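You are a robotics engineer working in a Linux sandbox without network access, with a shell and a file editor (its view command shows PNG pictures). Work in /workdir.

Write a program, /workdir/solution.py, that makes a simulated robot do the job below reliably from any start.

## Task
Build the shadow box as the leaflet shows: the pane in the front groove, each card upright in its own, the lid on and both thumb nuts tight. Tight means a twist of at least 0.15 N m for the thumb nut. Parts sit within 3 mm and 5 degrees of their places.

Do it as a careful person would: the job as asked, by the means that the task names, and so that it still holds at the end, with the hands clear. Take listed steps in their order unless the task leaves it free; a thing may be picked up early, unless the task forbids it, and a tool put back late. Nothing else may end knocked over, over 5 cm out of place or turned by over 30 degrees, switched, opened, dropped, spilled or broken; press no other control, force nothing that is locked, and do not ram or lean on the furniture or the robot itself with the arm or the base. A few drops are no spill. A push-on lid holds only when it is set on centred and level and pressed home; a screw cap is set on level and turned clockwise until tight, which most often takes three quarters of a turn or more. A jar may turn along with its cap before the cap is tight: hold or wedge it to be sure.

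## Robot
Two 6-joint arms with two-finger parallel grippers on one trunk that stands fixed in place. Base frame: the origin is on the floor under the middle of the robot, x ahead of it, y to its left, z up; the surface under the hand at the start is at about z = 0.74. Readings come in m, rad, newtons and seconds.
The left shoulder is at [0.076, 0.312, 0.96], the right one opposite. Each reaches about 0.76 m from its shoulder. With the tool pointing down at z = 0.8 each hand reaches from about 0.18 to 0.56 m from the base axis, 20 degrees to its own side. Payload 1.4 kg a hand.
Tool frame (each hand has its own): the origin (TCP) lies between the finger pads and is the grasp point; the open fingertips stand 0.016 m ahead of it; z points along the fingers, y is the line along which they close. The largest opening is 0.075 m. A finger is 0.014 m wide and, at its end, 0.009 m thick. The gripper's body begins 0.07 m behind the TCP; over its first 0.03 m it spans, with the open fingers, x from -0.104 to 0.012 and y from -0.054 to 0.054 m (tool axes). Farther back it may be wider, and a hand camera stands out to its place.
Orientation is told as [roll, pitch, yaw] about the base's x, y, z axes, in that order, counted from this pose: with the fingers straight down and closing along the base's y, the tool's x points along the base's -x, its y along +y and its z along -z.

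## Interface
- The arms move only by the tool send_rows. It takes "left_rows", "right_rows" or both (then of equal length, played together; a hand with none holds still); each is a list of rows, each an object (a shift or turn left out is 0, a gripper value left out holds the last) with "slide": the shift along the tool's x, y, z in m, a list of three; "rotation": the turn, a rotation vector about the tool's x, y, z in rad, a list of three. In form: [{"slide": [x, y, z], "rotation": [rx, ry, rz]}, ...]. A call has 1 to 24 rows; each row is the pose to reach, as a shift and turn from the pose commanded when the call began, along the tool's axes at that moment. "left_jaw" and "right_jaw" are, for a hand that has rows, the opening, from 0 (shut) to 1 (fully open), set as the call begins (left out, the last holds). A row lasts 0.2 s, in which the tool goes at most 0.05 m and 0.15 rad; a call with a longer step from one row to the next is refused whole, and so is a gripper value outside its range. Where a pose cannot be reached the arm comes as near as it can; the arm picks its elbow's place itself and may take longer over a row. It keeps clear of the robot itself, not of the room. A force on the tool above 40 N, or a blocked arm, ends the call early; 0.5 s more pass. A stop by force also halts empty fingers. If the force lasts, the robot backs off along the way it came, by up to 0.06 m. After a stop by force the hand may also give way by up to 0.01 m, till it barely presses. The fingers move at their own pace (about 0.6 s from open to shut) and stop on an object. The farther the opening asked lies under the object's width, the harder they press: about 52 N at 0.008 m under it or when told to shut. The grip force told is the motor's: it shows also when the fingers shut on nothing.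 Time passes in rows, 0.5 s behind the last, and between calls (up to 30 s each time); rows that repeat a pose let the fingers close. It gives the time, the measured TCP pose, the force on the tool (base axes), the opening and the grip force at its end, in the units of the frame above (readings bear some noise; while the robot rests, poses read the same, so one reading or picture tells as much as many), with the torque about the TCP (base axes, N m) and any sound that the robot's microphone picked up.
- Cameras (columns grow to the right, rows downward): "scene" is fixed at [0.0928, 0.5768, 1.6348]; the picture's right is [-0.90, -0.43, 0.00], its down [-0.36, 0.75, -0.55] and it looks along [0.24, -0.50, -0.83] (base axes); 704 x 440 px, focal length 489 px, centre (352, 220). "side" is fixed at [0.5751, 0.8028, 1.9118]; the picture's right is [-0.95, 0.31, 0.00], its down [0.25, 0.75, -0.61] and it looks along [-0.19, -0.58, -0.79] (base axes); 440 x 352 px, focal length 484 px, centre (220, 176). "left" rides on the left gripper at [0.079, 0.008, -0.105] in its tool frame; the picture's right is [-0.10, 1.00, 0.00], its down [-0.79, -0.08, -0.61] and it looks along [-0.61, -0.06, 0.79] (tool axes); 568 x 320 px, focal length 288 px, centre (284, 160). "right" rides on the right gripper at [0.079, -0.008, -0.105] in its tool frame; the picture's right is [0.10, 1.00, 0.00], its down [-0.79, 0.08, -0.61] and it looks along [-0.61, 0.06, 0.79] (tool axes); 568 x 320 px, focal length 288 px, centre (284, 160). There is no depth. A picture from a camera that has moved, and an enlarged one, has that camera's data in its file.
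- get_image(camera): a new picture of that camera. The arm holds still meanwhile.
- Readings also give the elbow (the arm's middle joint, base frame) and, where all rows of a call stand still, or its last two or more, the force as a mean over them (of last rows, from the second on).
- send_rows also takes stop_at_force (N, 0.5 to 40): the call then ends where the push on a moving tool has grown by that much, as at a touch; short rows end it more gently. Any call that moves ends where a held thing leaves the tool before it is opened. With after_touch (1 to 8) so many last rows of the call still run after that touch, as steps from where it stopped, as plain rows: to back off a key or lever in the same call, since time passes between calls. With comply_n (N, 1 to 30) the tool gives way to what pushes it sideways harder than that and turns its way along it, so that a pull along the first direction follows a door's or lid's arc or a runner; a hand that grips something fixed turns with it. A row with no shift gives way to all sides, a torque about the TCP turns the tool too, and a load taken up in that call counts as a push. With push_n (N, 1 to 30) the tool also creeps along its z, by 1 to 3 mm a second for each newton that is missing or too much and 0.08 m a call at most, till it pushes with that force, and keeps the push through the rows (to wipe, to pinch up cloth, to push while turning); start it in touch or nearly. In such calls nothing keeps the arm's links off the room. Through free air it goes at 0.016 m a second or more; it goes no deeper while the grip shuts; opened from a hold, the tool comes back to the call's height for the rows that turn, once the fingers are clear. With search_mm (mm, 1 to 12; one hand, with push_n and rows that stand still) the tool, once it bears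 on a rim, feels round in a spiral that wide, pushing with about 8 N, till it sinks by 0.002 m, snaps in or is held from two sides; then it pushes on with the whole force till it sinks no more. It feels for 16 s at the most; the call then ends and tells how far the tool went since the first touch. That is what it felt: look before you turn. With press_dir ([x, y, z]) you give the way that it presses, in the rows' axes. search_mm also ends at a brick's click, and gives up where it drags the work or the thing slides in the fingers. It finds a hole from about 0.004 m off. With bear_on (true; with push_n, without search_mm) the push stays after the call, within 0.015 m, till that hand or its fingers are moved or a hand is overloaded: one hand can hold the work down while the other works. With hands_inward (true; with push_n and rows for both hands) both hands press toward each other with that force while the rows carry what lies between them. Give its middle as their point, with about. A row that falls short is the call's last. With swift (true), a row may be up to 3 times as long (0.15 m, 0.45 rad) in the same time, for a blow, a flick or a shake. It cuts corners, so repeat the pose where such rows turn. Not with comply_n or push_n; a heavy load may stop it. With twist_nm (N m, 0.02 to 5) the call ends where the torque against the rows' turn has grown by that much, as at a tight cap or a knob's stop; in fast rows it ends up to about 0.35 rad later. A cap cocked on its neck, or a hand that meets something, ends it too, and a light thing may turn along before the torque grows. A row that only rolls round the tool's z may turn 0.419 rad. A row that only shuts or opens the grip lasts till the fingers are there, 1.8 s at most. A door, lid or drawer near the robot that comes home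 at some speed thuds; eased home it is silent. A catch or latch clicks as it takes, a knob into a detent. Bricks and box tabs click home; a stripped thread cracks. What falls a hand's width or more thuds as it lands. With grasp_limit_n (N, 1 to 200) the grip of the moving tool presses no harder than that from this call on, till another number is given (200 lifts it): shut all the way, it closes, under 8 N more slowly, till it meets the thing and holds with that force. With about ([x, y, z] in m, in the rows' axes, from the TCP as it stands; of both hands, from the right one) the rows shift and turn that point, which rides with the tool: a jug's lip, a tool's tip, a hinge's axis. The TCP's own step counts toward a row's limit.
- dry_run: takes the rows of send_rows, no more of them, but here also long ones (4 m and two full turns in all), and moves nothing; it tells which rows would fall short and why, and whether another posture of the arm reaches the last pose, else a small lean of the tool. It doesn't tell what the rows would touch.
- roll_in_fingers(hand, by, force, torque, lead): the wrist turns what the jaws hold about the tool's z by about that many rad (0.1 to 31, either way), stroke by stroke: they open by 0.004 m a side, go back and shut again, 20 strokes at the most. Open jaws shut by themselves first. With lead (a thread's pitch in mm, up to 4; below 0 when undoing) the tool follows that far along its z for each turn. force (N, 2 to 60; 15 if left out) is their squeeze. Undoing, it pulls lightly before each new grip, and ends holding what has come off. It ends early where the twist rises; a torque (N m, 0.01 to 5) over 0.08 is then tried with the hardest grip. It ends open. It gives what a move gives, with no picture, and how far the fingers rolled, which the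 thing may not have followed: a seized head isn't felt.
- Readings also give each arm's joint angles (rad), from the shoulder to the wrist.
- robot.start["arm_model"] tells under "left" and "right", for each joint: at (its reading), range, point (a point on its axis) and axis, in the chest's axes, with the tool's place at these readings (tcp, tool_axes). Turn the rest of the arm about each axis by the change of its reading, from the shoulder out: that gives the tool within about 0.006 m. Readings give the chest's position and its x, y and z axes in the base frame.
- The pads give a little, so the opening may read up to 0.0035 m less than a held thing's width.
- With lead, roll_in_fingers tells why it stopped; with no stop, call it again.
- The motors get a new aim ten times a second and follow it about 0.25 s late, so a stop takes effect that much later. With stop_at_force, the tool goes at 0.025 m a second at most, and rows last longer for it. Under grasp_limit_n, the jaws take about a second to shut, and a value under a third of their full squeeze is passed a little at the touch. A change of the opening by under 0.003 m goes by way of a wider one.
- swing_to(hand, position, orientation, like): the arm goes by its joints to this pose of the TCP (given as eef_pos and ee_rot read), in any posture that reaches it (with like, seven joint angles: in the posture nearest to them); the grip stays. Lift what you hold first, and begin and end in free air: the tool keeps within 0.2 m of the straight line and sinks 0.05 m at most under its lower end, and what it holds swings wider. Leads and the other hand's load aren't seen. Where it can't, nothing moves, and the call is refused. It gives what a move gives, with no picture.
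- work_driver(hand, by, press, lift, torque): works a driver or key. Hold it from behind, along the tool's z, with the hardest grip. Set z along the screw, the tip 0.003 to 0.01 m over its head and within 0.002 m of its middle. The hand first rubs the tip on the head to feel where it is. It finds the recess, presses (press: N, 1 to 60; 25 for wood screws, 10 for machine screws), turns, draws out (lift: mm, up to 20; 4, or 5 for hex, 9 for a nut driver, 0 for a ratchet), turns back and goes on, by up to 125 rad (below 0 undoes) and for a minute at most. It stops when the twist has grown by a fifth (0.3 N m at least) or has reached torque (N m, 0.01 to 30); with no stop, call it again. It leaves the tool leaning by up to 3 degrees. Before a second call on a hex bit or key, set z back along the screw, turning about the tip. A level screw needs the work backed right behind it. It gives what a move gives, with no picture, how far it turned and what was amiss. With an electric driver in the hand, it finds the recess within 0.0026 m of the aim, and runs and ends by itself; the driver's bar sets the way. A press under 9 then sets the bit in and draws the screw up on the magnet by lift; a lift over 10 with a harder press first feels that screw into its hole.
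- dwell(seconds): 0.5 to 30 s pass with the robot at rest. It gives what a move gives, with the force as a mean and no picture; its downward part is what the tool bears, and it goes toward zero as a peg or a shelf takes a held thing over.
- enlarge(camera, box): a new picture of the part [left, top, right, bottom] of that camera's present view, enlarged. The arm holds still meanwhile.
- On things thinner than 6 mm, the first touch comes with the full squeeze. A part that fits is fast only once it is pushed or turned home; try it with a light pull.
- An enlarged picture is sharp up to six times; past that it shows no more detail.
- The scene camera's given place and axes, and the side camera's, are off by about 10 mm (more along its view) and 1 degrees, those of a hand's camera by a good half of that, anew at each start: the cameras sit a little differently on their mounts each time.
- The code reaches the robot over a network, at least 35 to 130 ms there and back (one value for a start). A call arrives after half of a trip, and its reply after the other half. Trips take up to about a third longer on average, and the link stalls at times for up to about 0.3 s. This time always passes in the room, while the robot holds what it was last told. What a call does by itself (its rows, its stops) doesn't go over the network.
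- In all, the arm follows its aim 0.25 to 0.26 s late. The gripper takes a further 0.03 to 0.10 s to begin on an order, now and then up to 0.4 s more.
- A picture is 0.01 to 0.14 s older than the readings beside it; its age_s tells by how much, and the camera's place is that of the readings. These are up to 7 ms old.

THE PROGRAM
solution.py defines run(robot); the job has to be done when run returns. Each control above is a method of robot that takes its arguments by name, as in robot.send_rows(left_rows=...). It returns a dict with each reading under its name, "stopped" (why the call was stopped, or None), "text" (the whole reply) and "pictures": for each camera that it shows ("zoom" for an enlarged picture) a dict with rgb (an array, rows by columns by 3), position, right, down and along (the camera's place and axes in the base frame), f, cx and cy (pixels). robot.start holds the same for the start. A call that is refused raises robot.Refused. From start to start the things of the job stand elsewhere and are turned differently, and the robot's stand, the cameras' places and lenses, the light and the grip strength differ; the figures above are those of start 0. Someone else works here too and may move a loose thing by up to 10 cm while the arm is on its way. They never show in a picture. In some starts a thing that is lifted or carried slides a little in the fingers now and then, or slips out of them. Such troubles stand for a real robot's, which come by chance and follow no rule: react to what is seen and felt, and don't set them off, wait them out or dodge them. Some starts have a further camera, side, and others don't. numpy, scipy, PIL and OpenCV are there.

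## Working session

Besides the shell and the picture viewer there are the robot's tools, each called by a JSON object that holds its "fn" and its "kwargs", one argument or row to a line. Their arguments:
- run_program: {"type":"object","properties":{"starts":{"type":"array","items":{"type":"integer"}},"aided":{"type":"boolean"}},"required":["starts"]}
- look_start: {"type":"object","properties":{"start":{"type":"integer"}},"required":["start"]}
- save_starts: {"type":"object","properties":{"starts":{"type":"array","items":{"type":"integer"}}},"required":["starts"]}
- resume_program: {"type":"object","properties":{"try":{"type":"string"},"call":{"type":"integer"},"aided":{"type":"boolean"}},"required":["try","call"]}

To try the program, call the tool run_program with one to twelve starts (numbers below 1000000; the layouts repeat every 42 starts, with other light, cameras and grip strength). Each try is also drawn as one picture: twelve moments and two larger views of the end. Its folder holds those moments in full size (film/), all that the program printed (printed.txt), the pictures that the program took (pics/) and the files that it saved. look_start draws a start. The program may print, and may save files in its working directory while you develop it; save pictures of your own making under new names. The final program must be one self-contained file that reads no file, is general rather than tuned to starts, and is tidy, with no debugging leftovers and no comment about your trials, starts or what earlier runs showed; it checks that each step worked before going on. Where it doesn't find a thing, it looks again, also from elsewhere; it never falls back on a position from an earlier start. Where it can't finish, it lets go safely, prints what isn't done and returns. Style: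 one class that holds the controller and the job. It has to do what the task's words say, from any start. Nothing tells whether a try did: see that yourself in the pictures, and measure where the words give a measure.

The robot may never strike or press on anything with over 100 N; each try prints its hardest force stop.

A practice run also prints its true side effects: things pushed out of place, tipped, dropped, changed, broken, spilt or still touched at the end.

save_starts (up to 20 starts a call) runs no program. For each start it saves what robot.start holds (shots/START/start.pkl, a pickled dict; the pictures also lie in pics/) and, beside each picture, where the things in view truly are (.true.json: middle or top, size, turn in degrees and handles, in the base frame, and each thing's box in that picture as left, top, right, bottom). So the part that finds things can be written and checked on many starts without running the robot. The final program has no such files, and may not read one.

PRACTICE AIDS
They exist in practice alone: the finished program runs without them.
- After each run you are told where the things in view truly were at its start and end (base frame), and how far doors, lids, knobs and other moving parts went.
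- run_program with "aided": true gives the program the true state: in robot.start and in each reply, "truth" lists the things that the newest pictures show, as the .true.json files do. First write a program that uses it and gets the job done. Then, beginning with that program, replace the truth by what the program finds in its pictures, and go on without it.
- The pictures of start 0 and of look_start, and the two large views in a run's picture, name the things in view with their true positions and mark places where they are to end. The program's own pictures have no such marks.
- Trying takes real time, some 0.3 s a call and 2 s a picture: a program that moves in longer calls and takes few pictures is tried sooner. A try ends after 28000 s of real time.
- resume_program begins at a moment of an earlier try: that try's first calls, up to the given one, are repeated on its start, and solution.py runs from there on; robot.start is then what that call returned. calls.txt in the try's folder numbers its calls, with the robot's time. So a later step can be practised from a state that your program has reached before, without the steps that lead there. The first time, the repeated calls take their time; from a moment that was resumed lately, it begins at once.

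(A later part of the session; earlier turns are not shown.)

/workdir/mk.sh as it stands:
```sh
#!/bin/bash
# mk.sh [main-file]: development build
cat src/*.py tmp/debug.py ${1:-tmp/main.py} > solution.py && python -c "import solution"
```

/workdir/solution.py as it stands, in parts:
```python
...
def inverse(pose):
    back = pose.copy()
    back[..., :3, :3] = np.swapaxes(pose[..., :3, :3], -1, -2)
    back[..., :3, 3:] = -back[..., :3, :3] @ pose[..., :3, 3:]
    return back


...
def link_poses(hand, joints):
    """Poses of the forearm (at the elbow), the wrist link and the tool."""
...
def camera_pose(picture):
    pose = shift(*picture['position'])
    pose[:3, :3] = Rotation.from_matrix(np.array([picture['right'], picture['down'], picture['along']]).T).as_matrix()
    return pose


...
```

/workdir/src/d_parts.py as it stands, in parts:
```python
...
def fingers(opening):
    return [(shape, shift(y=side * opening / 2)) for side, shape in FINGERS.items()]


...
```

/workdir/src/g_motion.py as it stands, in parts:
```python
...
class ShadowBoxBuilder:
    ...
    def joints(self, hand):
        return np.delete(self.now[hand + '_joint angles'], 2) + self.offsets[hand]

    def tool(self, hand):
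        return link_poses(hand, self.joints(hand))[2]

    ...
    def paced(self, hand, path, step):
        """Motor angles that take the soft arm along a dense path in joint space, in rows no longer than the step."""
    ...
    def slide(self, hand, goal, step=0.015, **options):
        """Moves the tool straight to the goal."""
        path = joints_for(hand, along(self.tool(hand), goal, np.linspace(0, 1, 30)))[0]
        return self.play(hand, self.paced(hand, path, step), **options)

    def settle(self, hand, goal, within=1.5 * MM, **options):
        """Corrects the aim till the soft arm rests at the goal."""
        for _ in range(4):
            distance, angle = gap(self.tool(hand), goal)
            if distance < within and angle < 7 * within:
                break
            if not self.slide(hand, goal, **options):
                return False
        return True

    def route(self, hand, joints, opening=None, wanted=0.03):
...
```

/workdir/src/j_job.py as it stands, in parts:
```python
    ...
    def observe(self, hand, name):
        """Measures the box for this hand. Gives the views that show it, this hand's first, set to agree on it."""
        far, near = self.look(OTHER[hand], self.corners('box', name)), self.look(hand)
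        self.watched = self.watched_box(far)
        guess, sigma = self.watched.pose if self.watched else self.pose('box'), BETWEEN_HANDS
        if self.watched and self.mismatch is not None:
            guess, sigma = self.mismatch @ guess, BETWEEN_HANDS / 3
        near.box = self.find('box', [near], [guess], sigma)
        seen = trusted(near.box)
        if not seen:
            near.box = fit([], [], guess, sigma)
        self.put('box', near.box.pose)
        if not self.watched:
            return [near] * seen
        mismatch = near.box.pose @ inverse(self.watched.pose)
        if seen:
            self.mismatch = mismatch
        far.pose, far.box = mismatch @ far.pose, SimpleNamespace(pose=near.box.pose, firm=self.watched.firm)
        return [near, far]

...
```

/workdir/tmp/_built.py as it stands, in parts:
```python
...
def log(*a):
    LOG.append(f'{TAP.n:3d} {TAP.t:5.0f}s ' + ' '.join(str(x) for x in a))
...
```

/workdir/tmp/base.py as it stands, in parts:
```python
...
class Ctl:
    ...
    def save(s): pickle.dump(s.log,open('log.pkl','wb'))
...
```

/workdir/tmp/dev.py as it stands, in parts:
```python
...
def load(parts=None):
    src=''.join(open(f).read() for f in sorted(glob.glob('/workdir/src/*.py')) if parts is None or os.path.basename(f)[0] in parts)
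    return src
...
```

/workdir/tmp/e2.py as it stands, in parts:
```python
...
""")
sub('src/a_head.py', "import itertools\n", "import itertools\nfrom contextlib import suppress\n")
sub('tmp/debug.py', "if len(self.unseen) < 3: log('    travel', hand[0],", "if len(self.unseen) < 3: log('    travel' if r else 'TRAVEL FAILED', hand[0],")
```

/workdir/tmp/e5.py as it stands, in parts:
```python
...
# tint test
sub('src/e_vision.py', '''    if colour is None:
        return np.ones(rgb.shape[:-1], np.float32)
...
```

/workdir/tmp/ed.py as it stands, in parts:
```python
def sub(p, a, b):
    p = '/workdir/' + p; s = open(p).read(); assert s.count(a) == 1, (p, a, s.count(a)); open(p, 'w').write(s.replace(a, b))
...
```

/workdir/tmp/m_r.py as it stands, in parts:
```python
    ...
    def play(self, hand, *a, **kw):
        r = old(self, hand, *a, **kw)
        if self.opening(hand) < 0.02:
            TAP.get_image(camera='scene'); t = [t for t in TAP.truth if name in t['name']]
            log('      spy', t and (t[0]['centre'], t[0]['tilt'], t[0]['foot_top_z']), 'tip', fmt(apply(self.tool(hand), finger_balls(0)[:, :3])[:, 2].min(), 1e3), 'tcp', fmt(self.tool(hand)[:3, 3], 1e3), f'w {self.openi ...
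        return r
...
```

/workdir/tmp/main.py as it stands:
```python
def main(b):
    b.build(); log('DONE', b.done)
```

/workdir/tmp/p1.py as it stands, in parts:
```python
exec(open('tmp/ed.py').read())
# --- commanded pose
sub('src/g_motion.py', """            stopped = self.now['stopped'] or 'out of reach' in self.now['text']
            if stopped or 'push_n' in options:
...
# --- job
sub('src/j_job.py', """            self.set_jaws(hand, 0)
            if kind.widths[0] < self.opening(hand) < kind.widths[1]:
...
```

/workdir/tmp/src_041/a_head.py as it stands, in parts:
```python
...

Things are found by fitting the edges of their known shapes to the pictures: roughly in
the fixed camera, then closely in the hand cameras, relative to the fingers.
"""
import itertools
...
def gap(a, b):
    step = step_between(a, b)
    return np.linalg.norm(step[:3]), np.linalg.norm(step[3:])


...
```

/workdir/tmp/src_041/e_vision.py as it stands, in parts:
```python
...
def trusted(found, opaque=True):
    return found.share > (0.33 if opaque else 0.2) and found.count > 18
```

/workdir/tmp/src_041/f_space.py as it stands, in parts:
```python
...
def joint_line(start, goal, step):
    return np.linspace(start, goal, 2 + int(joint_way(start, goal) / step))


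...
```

```bash
cd /workdir && cat > tmp/q.py <<'E'
import pickle, numpy as np, glob
Q=[]
for d in sorted(glob.glob('runs/0[34]*_start*/dump.pkl')):
    try: calls=pickle.load(open(d,'rb'))[1]
    except Exception: continue
    for c in calls:
        r=c[3]
        for h in ('left','right'):
            if h+'_rows' in c[2] and h+'_joint angles' in r:
                Q.append([*np.delete(r[h+'_joint angles'],2), h=='right', np.linalg.norm(r[h+'_ft_force']), int(d[5:8]), int(d.split('start')[1].split('/')[0]), c[0]])
Q=np.array(Q); print(len(Q)); np.save('tmp/Q.npy',Q)
np.set_printoptions(precision=2,suppress=True,linewidth=150)
for lo in np.arange(0.2,1.1,0.05):
    s=Q[(Q[:,2]>=lo)&(Q[:,2]<lo+0.05)]
    if len(s): k=s[:,3].argmax(); print(f'{lo:.2f} n={len(s)} pitch max {s[k,3]:.3f} p95 {np.percentile(s[:,3],95):.3f} line {1.107+0.5*(lo+.025):.3f}', s[k])
E
python tmp/q.py
```

```text
25323
0.20 n=1 pitch max 1.457 p95 1.457 line 1.220 [  1.04   1.48   0.24   1.46   1.58  -0.68   0.     6.19  34.    70.   340.  ]
0.25 n=4 pitch max 1.395 p95 1.395 line 1.244 [  1.03   1.41   0.3    1.4    1.61  -0.69   0.     1.56  34.    70.   331.  ]
0.30 n=14 pitch max 1.384 p95 1.374 line 1.270 [  1.02   1.41   0.32   1.38   1.61  -0.65   0.     0.85  40.   322.   353.  ]
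0.35 n=18 pitch max 1.464 p95 1.438 line 1.294 [  1.04   1.33   0.37   1.46   1.59  -0.68   0.     3.    34.    70.   341.  ]
0.40 n=25 pitch max 1.470 p95 1.465 line 1.319 [  0.3    1.17   0.43   1.47   2.25   1.31   1.     1.87  30.    26.   100.  ]
0.45 n=71 pitch max 1.466 p95 1.450 line 1.345 [ 0.36  1.06  0.45  1.47  2.07  1.32  0.    3.2  30.   23.   87.  ]
0.50 n=51 pitch max 1.478 p95 1.458 line 1.369 [ 0.2   0.96  0.51  1.48  1.05 -1.16  0.    3.64 30.   24.   52.  ]
0.55 n=61 pitch max 1.471 p95 1.466 line 1.394 [  0.11   1.07   0.56   1.47   1.76  -1.74   1.     5.14  30.    20.   111.  ]
0.60 n=178 pitch max 1.496 p95 1.464 line 1.419 [  0.3    1.03   0.63   1.5    1.61  -0.74   1.     5.8   41.   339.   518.  ]
0.65 n=390 pitch max 1.485 p95 1.462 line 1.444 [  0.61   0.92   0.66   1.49   1.62  -1.24   0.     5.52  30.    28.   347.  ]
0.70 n=371 pitch max 1.492 p95 1.447 line 1.470 [  0.61   0.97   0.75   1.49   1.54  -0.32   1.     1.1   41.   347.   560.  ]
0.75 n=327 pitch max 1.480 p95 1.457 line 1.494 [  0.63   0.96   0.77   1.48   1.55  -0.5    1.     3.44  41.   347.   588.  ]
0.80 n=379 pitch max 1.468 p95 1.450 line 1.519 [  0.4    0.84   0.83   1.47   1.58  -0.73   1.     5.43  30.    24.   628.  ]
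0.85 n=471 pitch max 1.459 p95 1.435 line 1.544 [  0.6    0.79   0.89   1.46   1.55  -0.32   1.     5.26  30.    21.   356.  ]
0.90 n=579 pitch max 1.518 p95 1.417 line 1.569 [  0.73   0.91   0.91   1.52   1.78  -0.68   1.     4.58  41.   339.   390.  ]
0.95 n=636 pitch max 1.468 p95 1.399 line 1.594 [-0.1   0.65  0.98  1.47  1.76  1.62  1.    3.56 30.   22.   95.  ]
1.00 n=710 pitch max 1.457 p95 1.404 line 1.619 [  0.52   0.89   1.02   1.46   1.81  -0.6    1.     3.14  38.    64.   395.  ]
1.05 n=694 pitch max 1.449 p95 1.379 line 1.644 [ -0.05   0.59   1.1    1.45   1.4   -1.39   1.     3.52  30.    27.   134.  ]
```

```bash
cd /workdir && cat > tmp/m_p.py <<'E'
def show(b, tag):
    r=b.now; q=np.delete(r['right_joint angles'],2); print(tag, q, 'lag', (b.aim['right']-q).round(3), r['right_ft_force'], r['right_wrist_torque'], (r['stopped'] or '')[:30], 'out of reach' in r['text'])
def go(b, q):
    b.sag['right'][:]=0
    b.play('right', b.paced('right', joint_line(b.joints('right'), np.array(q), 0.004), 0.03), 0.028)
def main(b):
    b.unseen=[]
    for sh, sw, ro in ((1.14,1.72,1.1),(0.85,1.72,1.1),(1.14,1.72,0.6),(1.14,1.57,1.1)):
        go(b,[0.4,sh-0.3,0.8,1.3,sw,ro]); show(b,'')
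        go(b,[0.4,sh-0.13,0.6,1.4,sw,ro]); show(b,'')
        go(b,[0.4,sh,0.43,1.43,sw,ro]); show(b,'>')
        go(b,[0.4,sh-0.3,0.8,1.3,sw,ro]); show(b,'')
E
./mk.sh tmp/m_p.py
```

```text
(no output)
```

{"fn": "run_program", "kwargs": {
  "starts": [383],
  "aided": true
}}

```text
start 383: the program ran to its end; ended at 18 s after 16 calls; force stops 0; side effects: none; picture: runs/048_start383/film.png
truly, at the start (base frame, m): box frame middle [0.413, -0.094, 0.808], turned -140.0 degrees; front pane middle [0.484, -0.356, 0.796], turned -67.0 degrees; snow card middle [0.546, 0.093, 0.796], turned -96.0 degrees; fir card middle [0.528, -0.338, 0.796], turned -67.0 degrees; village card middle [0.498, 0.097, 0.796], turned -96.0 degrees; hill card middle [0.573, -0.319, 0.796], turned -67.0 degrees; mountain card middle [0.593, 0.088, 0.796], turned -96.0 degrees; sky card middle [0.617, -0.3, 0.796], turned -67.0 degrees; backing card middle [0.641, 0.083, 0.796], turned -96.0 degrees; frame lid middle [0.382, 0.156, 0.753], turned 93.0 degrees; thumb nut middle [0.347, -0.298, 0.747], turned 48.0 degrees; thumb nut middle [0.307, -0.389, 0.747], turned 126.0 degrees; ribbon reel middle [0.385, 0.455, 0.749], turned -80.0 degrees; red mailer right inner wall middle [0.393, 0.585, 0.741], turned to -0.0 degrees (shut 90.0, open 0.0); red mailer right wall top middle [0.393, 0.615, 0.741], turned to -0.0 degrees (shut 90.0, open 0.0); red mailer right front ear middle [0.315, 0.655, 0.741], turned to -0.0 degrees (shut 90.0, open 0.0)
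truly, at the end (base frame, m): box frame middle [0.413, -0.094, 0.808], turned -140.0 degrees; front pane middle [0.484, -0.356, 0.796], turned -67.0 degrees; snow card middle [0.546, 0.093, 0.796], turned -96.0 degrees; fir card middle [0.528, -0.338, 0.796], turned -67.0 degrees; village card middle [0.498, 0.097, 0.796], turned -96.0 degrees; hill card middle [0.573, -0.319, 0.796], turned -67.0 degrees; mountain card middle [0.593, 0.088, 0.796], turned -96.0 degrees; sky card middle [0.617, -0.3, 0.796], turned -67.0 degrees; backing card middle [0.641, 0.083, 0.796], turned -96.0 degrees; frame lid middle [0.382, 0.156, 0.753], turned 93.0 degrees; thumb nut middle [0.347, -0.298, 0.747], turned 48.0 degrees; thumb nut middle [0.307, -0.389, 0.747], turned 126.0 degrees; card holder middle [0.57, 0.09, 0.754], turned -96.0 degrees; ribbon reel middle [0.385, 0.455, 0.749], turned -80.0 degrees; card holder middle [0.551, -0.328, 0.754], turned -67.0 degrees; red mailer right inner wall middle [0.393, 0.585, 0.741], turned to -0.0 degrees (shut 90.0, open 0.0)
truly, parts that move: red mailer right inner wall turns from 90 (shut) to 0 (open) degrees: -0 at the start, -0 to -0 on the way, -0 at the end; red mailer right wall top turns from 90 (shut) to 0 (open) degrees: -0 at the start, -0 to -0 on the way, -0 at the end; red mailer right front ear turns from 90 (shut) to 0 (open) degrees: -0 at the start, -0 to -0 on the way, -0 at the end
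 [0.401 0.833 0.801 1.299 1.716 1.089] lag [-0.001  0.007 -0.001  0.001  0.004  0.011] [-4.8, -2.6, -0.5] [0.02, -0.02, 0.05]  False
 [0.401 1.    0.618 1.389 1.717 1.096] lag [-0.001  0.01  -0.018  0.011  0.003  0.004] [-3.6, -1.0, -1.4] [0.0, 0.01, -0.01]  False
> [0.4   1.124 0.457 1.335 1.717 1.096] lag [ 0.     0.016 -0.027  0.095  0.003  0.004] [2.1, 0.4, -1.7] [0.09, -0.21, -0.05]  False
 [0.398 0.838 0.806 1.316 1.717 1.096] lag [ 0.002  0.002 -0.006 -0.016  0.003  0.004] [4.4, 1.9, 1.1] [-0.02, 0.03, -0.01]  False
 [0.398 0.541 0.812 1.295 1.719 1.096] lag [ 0.002  0.009 -0.012  0.005  0.001  0.004] [2.1, 1.5, 2.6] [0.01, 0.04, 0.02]  False
 [0.396 0.717 0.616 1.391 1.716 1.096] lag [ 0.004  0.003 -0.016  0.009  0.004  0.004] [0.4, 0.6, -0.7] [-0.01, -0.01, 0.03]  False
> [0.4   0.881 0.358 1.384 1.716 1.096] lag [ 0.    -0.031  0.072  0.046  0.004  0.004] [-2.2, -0.1, -1.2] [0.13, -0.3, 0.0]  False
 [0.4   0.581 0.761 1.335 1.717 1.096] lag [ 0.    -0.031  0.039 -0.035  0.003  0.004] [5.5, 2.5, 2.7] [-0.05, 0.03, -0.03]  False
 [0.401 0.838 0.808 1.292 1.719 0.604] lag [-0.001  0.002 -0.008  0.008  0.001 -0.004] [-4.4, -2.4, -1.1] [0.02, 0.01, -0.02]  False
 [0.403 0.988 0.656 1.37  1.719 0.602] lag [-0.003  0.022 -0.056  0.03   0.001 -0.002] [1.9, 1.0, -0.6] [0.03, 0.02, 0.01]  False
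> [0.401 1.087 0.527 1.363 1.719 0.602] lag [-0.001  0.053 -0.097  0.067  0.001 -0.002] [-4.4, -2.6, -0.7] [0.05, 0.0, -0.02]  False
 [0.408 0.84  0.815 1.306 1.723 0.604] lag [-0.008 -0.    -0.015 -0.006 -0.003 -0.004] [5.2, 2.1, 0.9] [-0.01, 0.06, 0.0]  False
 [0.4   0.845 0.787 1.307 1.573 1.096] lag [ 0.    -0.005  0.013 -0.007 -0.003  0.004] [1.5, 1.7, 1.4] [-0.03, 0.02, 0.05]  False
 [0.401 0.998 0.614 1.388 1.573 1.1  ] lag [-0.001  0.012 -0.014  0.012 -0.003  0.   ] [-5.0, -2.0, -0.7] [0.03, 0.01, -0.01]  False
> [0.403 1.119 0.449 1.347 1.571 1.098] lag [-0.003  0.021 -0.019  0.083 -0.001  0.002] [-11.5, -4.2, 5.5] [0.03, -0.22, -0.07]  False
 [0.403 0.855 0.773 1.335 1.567 1.1  ] lag [-0.003 -0.015  0.027 -0.035  0.003  0.   ] [4.2, 2.5, 1.0] [-0.02, 0.04, 0.0]  False
```

```bash
cd /workdir && cat runs/048_start383/printed.txt; echo; head -8 runs/047_start383/printed.txt
```

```text
 [0.401 0.833 0.801 1.299 1.716 1.089] lag [-0.001  0.007 -0.001  0.001  0.004  0.011] [-4.8, -2.6, -0.5] [0.02, -0.02, 0.05]  False
 [0.401 1.    0.618 1.389 1.717 1.096] lag [-0.001  0.01  -0.018  0.011  0.003  0.004] [-3.6, -1.0, -1.4] [0.0, 0.01, -0.01]  False
> [0.4   1.124 0.457 1.335 1.717 1.096] lag [ 0.     0.016 -0.027  0.095  0.003  0.004] [2.1, 0.4, -1.7] [0.09, -0.21, -0.05]  False
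 [0.398 0.838 0.806 1.316 1.717 1.096] lag [ 0.002  0.002 -0.006 -0.016  0.003  0.004] [4.4, 1.9, 1.1] [-0.02, 0.03, -0.01]  False
 [0.398 0.541 0.812 1.295 1.719 1.096] lag [ 0.002  0.009 -0.012  0.005  0.001  0.004] [2.1, 1.5, 2.6] [0.01, 0.04, 0.02]  False
 [0.396 0.717 0.616 1.391 1.716 1.096] lag [ 0.004  0.003 -0.016  0.009  0.004  0.004] [0.4, 0.6, -0.7] [-0.01, -0.01, 0.03]  False
> [0.4   0.881 0.358 1.384 1.716 1.096] lag [ 0.    -0.031  0.072  0.046  0.004  0.004] [-2.2, -0.1, -1.2] [0.13, -0.3, 0.0]  False
 [0.4   0.581 0.761 1.335 1.717 1.096] lag [ 0.    -0.031  0.039 -0.035  0.003  0.004] [5.5, 2.5, 2.7] [-0.05, 0.03, -0.03]  False
 [0.401 0.838 0.808 1.292 1.719 0.604] lag [-0.001  0.002 -0.008  0.008  0.001 -0.004] [-4.4, -2.4, -1.1] [0.02, 0.01, -0.02]  False
 [0.403 0.988 0.656 1.37  1.719 0.602] lag [-0.003  0.022 -0.056  0.03   0.001 -0.002] [1.9, 1.0, -0.6] [0.03, 0.02, 0.01]  False
> [0.401 1.087 0.527 1.363 1.719 0.602] lag [-0.001  0.053 -0.097  0.067  0.001 -0.002] [-4.4, -2.6, -0.7] [0.05, 0.0, -0.02]  False
 [0.408 0.84  0.815 1.306 1.723 0.604] lag [-0.008 -0.    -0.015 -0.006 -0.003 -0.004] [5.2, 2.1, 0.9] [-0.01, 0.06, 0.0]  False
 [0.4   0.845 0.787 1.307 1.573 1.096] lag [ 0.    -0.005  0.013 -0.007 -0.003  0.004] [1.5, 1.7, 1.4] [-0.03, 0.02, 0.05]  False
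 [0.401 0.998 0.614 1.388 1.573 1.1  ] lag [-0.001  0.012 -0.014  0.012 -0.003  0.   ] [-5.0, -2.0, -0.7] [0.03, 0.01, -0.01]  False
> [0.403 1.119 0.449 1.347 1.571 1.098] lag [-0.003  0.021 -0.019  0.083 -0.001  0.002] [-11.5, -4.2, 5.5] [0.03, -0.22, -0.07]  False
 [0.403 0.855 0.773 1.335 1.567 1.1  ] lag [-0.003 -0.015  0.027 -0.035  0.003  0.   ] [4.2, 2.5, 1.0] [-0.02, 0.04, 0.0]  False

start [0.4   0.995 0.611 1.389 1.719 1.105] aim [0.4   1.004 0.604 1.395 1.725 1.113] [0.0, 0.5, 0.5] [-0.01, 0.05, 0.0] None False 3.1
goal joints (array([0.3915, 1.1282, 0.4646, 1.401 , 1.7177, 1.0965]), np.float64(0.032442587860510574))
slide [0.396 1.129 0.457 1.33  1.719 1.103] aim [0.391 1.127 0.471 1.401 1.721 1.102] [-4.6, -2.4, -1.5] [0.12, -0.27, -0.04] None False 4.3
    [6.5 -18.2 -0.5][3.9 2.0 -0.8]
slide [0.391 1.126 0.482 1.347 1.717 1.101] aim [0.39  1.127 0.474 1.415 1.721 1.099] [3.0, 1.3, -0.3] [0.08, -0.22, -0.02] None False 5.0
    [3.8 -8.8 -4.2][2.0 1.0 -0.6]
start [0.396 1.007 0.592 1.395 1.721 1.103] aim [0.4   1.007 0.591 1.416 1.727 1.112] [3.4, 1.8, 0.9] [0.02, -0.05, 0.05] None False 7.2
goal joints (array([0.3876, 1.1489, 0.4276, 1.4163, 1.7198, 1.0946]), np.float64(0.022636918920335702))
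```

```bash
cd /workdir && python - <<'E'
import json,glob,pickle,numpy as np
from solution import *
states, calls = pickle.load(open('runs/045_start383/dump.pkl','rb'))[:2]
st=pickle.load(open('runs/045_start383/start.pkl','rb'))
q0=np.delete(st['right_joint angles'],2); M=inverse(link_poses('right',q0)[2])@camera_pose(st['pictures']['right'])
for c in calls:
    if c[0] in (246,256,258):
        q=np.delete(c[3]['right_joint angles'],2); P=link_poses('right',q)[2]@M; print(c[0], P[:3,3], P[:3,2])
for f in sorted(glob.glob('runs/045_start383/pics/[23]??_right.json')):
    d=json.load(open(f))
    if d['position'][0]>0.45 and d['position'][1]<-0.15: print(f, {k:d[k] for k in d if k in ('position','along','age_s')})
E
```

```text
246 [ 0.5123 -0.208   0.9961] [ 0.4296 -0.6297 -0.6472]
256 [ 0.5269 -0.1926  0.9835] [ 0.4545 -0.7355 -0.5025]
258 [ 0.5091 -0.2135  0.9775] [ 0.3943 -0.7431 -0.5407]
runs/045_start383/pics/274_right.json {'position': [0.5114, -0.2082, 0.9952], 'along': [0.4245, -0.6313, -0.649], 'age_s': 0.098}
runs/045_start383/pics/285_right.json {'position': [0.5259, -0.1925, 0.9826], 'along': [0.4512, -0.7371, -0.5032], 'age_s': 0.088}
runs/045_start383/pics/287_right.json {'position': [0.5084, -0.213, 0.9772], 'along': [0.3916, -0.7445, -0.5407], 'age_s': 0.068}
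runs/045_start383/pics/381_right.json {'position': [0.4747, -0.2471, 0.9923], 'along': [0.4043, -0.6472, -0.6463], 'age_s': 0.082}
```

```bash
cd /workdir && python - <<'E'
import glob,re,pickle,numpy as np
n=0
for d in sorted(glob.glob('runs/03[4-9]_start*')+glob.glob('runs/04[01]_start*')):
    try: calls={c[0]:c for c in pickle.load(open(d+'/dump.pkl','rb'))[1]}
    except Exception: continue
    n+=1; out=[]
    for k,c in calls.items():
        r=c[3]
        for h in ('left','right'):
            if h+'_rows' in c[2] and h+'_joint angles' in r:
                q=np.delete(r[h+'_joint angles'],2); T=np.linalg.norm(r[h+'_wrist_torque'][:2])
                if q[2]<0.56 and (T>0.2 or 'limit' in (r['stopped'] or '')): out.append((k,h[0],round(q[2],2),round(q[3],2),round(T,2),round(r[h+'_grip_width']*1e3),'STOP' if 'limit' in (r['stopped'] or '') else ''))
    if out: print(d[5:], str(out[:6]).replace('np.float64',''), len(out))
print(n)
E
```

```text
034_start70 [(335, 'l', (0.35), (1.34), (0.21), 44, ''), (338, 'l', (0.34), (1.34), (0.26), 44, ''), (339, 'l', (0.27), (1.38), (0.4), 16, '')] 3
040_start322 [(356, 'l', (0.34), (1.35), (0.24), 44, ''), (357, 'l', (0.34), (1.35), (0.34), 44, ''), (358, 'l', (0.35), (1.34), (0.38), 44, ''), (359, 'l', (0.38), (1.33), (0.47), 44, ''), (361, 'l', (0.37), (1.3), (0.57), 43, '')] 5
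041_start341 [(109, 'r', (0.46), (1.34), (0.23), 1, '')] 1
49
```

```bash
cd /workdir && python - <<'E'
import glob,re,numpy as np
R=[];H=[]
for d in sorted(glob.glob('runs/03[4-9]_start*')+glob.glob('runs/04[01]_start*')):
    try: L=open(d+'/log.txt').read().split('\n')
    except Exception: continue
    cur=None
    for l in L:
        if ' GRASP ' in l: cur=[l.split('GRASP')[1][:22]]
        elif cur and 'slide' in l and ' left ' in l:
            m=re.search(r'slide . \[(.*?)\] left \[(.*?)\]',l); cur.append((np.array(m[1].split(),float),np.array(m[2].split(),float)))
        elif cur and 'grasped' in l:
            s=cur[1:]
            if s:
                down=[i for i,(a,b) in enumerate(s) if i and a[2]<-15]
                h=np.linalg.norm(s[down[0]-1][1]) if down else -1
                e=np.linalg.norm(s[-1][1])
                if h>6 or e>4 or 'False' in l: print(d[5:], l[:4], cur[0], 'True' in l, round(h,1), s[-1][1])
                R.append(e)
            cur=None
print(len(R))
E
```

```text
034_start258 484   second nut right [0 - False 2.2 [ 0.4  0.6 -1.8]
034_start70 341   first nut left [0 0 1 False -1 [ 3.8 -6.6 -6.4]
040_start322 362   first nut left [0 0 1 False 12.0 [ -4.9  10.3 -29.6]
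040_start322 370   first nut left [0 -0  False -1 [ -3.3  -6.1 -11.6]
041_start343 318   lid left [0 5 25] til False 1.0 [-0.7 -0.2 -2.1]
041_start353 311   lid left [-0 -3 26] t False 1.6 [ 0.9  0.4 -1. ]
515
```

```bash
cd /workdir && cat > tmp/e1.py <<'E'
exec(open('tmp/ed.py').read())
sub('src/e_vision.py', "    return found.share > (0.33 if opaque else 0.2) and found.count > 18", "    return bool(found.share > (0.33 if opaque else 0.2) and found.count > 18)")
sub('src/j_job.py', "            return [near] * seen", "            return [near] if seen else []")
sub('src/g_motion.py', '''        """Corrects the aim till the soft arm rests at the goal."""''', '''        """Corrects the aim till the soft arm rests at the goal. False if it is stopped, or stays well off."""''')
sub('src/g_motion.py', '''            if not self.slide(hand, goal, **options):
                return False
        return True
''', '''            if not self.slide(hand, goal, **options):
                return False
        return gap(self.tool(hand), goal)[0] < 2.5 * within
''')
sub('src/a_head.py', '''Things are found by fitting the edges of their known shapes to the pictures: roughly in
the fixed camera, then closely in the hand cameras, relative to the fingers.
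''', '''Things are found by fitting the edges of their known shapes to the pictures of the hand cameras.
The arms are first calibrated on the box. While one hand then sets a part in, the other one watches.
''')
E
python tmp/e1.py; cat src/*.py > tmp/all.py; awk 'length>120 {print FILENAME": "FNR": "length}' src/*.py | wc -l;  awk 'length>120 {print FILENAME":"FNR": "$0}' src/*.py; python -m pyflakes tmp/all.py 2>&1 | head; python - <<'E'
import re,ast
s=open('/workdir/tmp/all.py').read()
t=ast.parse(s)
names=set()
for n in ast.walk(t):
    if isinstance(n,(ast.FunctionDef,ast.ClassDef)): names.add(n.name)
for n in t.body:
    if isinstance(n,ast.Assign):
        for x in ast.walk(n.targets[0]):
            if isinstance(x,ast.Name): names.add(x.id)
    if isinstance(n,(ast.Import,ast.ImportFrom)):
        for a in n.names: names.add(a.asname or a.name)
print([n for n in sorted(names) if len(re.findall(r'\b'+re.escape(n)+r'\b',s))<2])
E
```

```text
35
src/d_parts.py:115:                                for a, b in ((-wide, 7), (0, thick))], (z * MM,), (0,)) for z, wide, thick in FINGER_STEPS])
src/d_zgrips.py:36:                          shift(0, groove * MM, BOX_FLOOR * MM) @ FACINGS, shift(z=np.array([SHEET_DROP, SHEET_HOVER]) * MM))
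src/d_zgrips.py:39:                               (ON_STUDS @ ROLLS).reshape(-1, 4, 4), np.array([*turn(z=np.array([-0.6, 0.6])), shift(z=0.03)]))
src/d_zgrips.py:41: KINDS.update({name: make_kind(pinches(IN_SLOTS[:3], SHEET_HIGH, 20, (-30, 0, 30), TILTS), (0.9, 4.5), 28) for name in HOLDERS})
src/d_zgrips.py:42: KINDS.update(box=make_kind(clear_of(SHAPES['box'], pinches(BOX_WALLS, BOX_TOP, 25, (-35, 0, 35), TILTS), 50), (3, 27), 50),
src/e_vision.py:32:     return np.clip(np.min([(level - 12) / 12, (95 - level) / 20, (blue - 2.5) / 4, (26 - blue) / 8], axis=0) + 0.5, 0, 1)
src/e_vision.py:95:                 pixels = local[:, :2] * (view.f / np.maximum(local[:, 2:], 0.005)) + np.float32(view.centre[:, None] + 1)
src/e_vision.py:202:     """The poses of two things on which two views agree best, given both fits in each; the far camera may be anywhere."""
src/g_motion.py:190:         """Takes the arm through free space to the tool pose. Where it is stopped, it backs off and gives a wider berth."""
src/g_motion.py:202:         """The tool pose lifted as far toward that height as the arm reaches, if need be slanting to or from the shoulder."""
src/g_motion.py:223:         parts += [(shape, tool @ offset) for tool in link_poses(hand, postures)[2] for shape, offset in self.parts(hand)]
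src/h_sight.py:63:         odd = np.square(pan / (22 * DEG)) + 3 * np.maximum(tools[:, 2, 2] + 0.7, 0) + np.maximum(abs(joints[:, 0] - 0.3) - 1, 0)
src/h_sight.py:92:         return self.look_from(hand, standing(x, -y * SIDE[hand], inward * DEG * SIDE[hand], 1.0) @ DOWN @ turn(y=lean * DEG))
src/h_sight.py:127:         fits = [(view, best_of([self.find('box', [view], guesses, ANY_WAY, 2), self.find('box', [view], [box], ANY_WAY)]))
src/i_plan.py:5:         """For each pose of a thing and each grip, the least room that the arm has, and leaves the other, in these moves."""
src/i_plan.py:9:         return np.min([np.clip(2.5 * (apart - 0.27), 0.04, AMPLE), *(self.reach(hand, tool)[1] for tool in tools)], axis=0)
src/i_plan.py:43:         return np.array([self.merits(hand, name, self.pose('box')[None], self.pick_merits(hand, name))[0] for hand in SIDE])
src/i_plan.py:46:         """The options for the seats that are open to a thing, and those seats. A nut leaves the other a stud that suits."""
src/i_plan.py:82:         return np.max([(self.ease(hand, places, LIFT, kind.grips) - kind.awkward).max(1) for hand in SIDE], axis=0) + 0.05
src/i_plan.py:94:         """The hand, grip and target with which sliding a thing over the table gains the most; None if it gains nothing."""
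src/i_plan.py:101:         effort = np.linalg.norm(targets[:, :3, 3] - start[:3, 3], axis=1) + 0.06 * abs(wrap(yaw_of(targets) - yaw_of(start)))
src/i_plan.py:113:                     if abs(np.diff(joints, axis=0)).max() < 0.5 and clearance(arm_balls(hand, joints, kind.opening), blocks).min() > 0.01:
src/i_plan.py:128:             targets = self.poses_near(level(self.pose(name)), 0.16, 0.04, np.unique(np.array([-0.7, 0, 0.7]) * (name == 'lid')))
src/j_job.py:10:         """Looks at the thing from just above it, and grips it. If that fails where the thing was expected, the grip is marked down."""
src/j_job.py:78:         """The one of the seats that the hand reaches best as it holds the thing; at a nut it has to stand upright too."""
src/j_job.py:82:         rooms = [self.reach(hand, self.pose('box') @ seats @ move @ grip)[1] for move in KINDS[name].moves for grip in grips]
src/j_job.py:114:         if before and before.count > 1.4 * found.count and found.share > 0.2 and gap(before.pose, found.pose)[0] < 8 * MM:
src/j_job.py:148:             held = best_of([held, *(fit(views, self.parts(hand), start, IN_FINGERS, (3, 3, 2), tool) for start in starts)])
src/j_job.py:177:             fits = [self.find(name, views, [self.pose('box') @ seat @ shift(z=height * MM)], ON_SEAT) for height in heights]
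src/j_job.py:318:         """The seat, turned to the middle of the angles through which the hand can turn the nut, and half their range."""
src/j_job.py:358:         """Aims the next stroke a little toward the stud's first place, if the strokes have dragged the box from there."""
src/j_job.py:368:         self.park(OTHER[hand], self.keep_out(hand, joints_for(hand, self.round_stud(seat, np.linspace(-1.5, 1.5, 5)))[0]))
src/j_job.py:390:         """Takes the top of a leaning sheet between the open fingers and guides it over its slot, into which it drops."""
src/j_job.py:394:         tops = apply(shift(*leaning[:3, 3]) @ shift(*-slot[:3, 3]) @ slot @ turn(x=lean), [[0, 0, SHEET_HIGH * MM]])[:, 0]
src/j_job.py:406:         """Finds a sheet that has fallen back on its holder, and stands it up in its slot if it leans on the next one."""
python3.13: No module named pyflakes
['ShadowBoxBuilder', 'build', 'linear_sum_assignment', 'rays']
```

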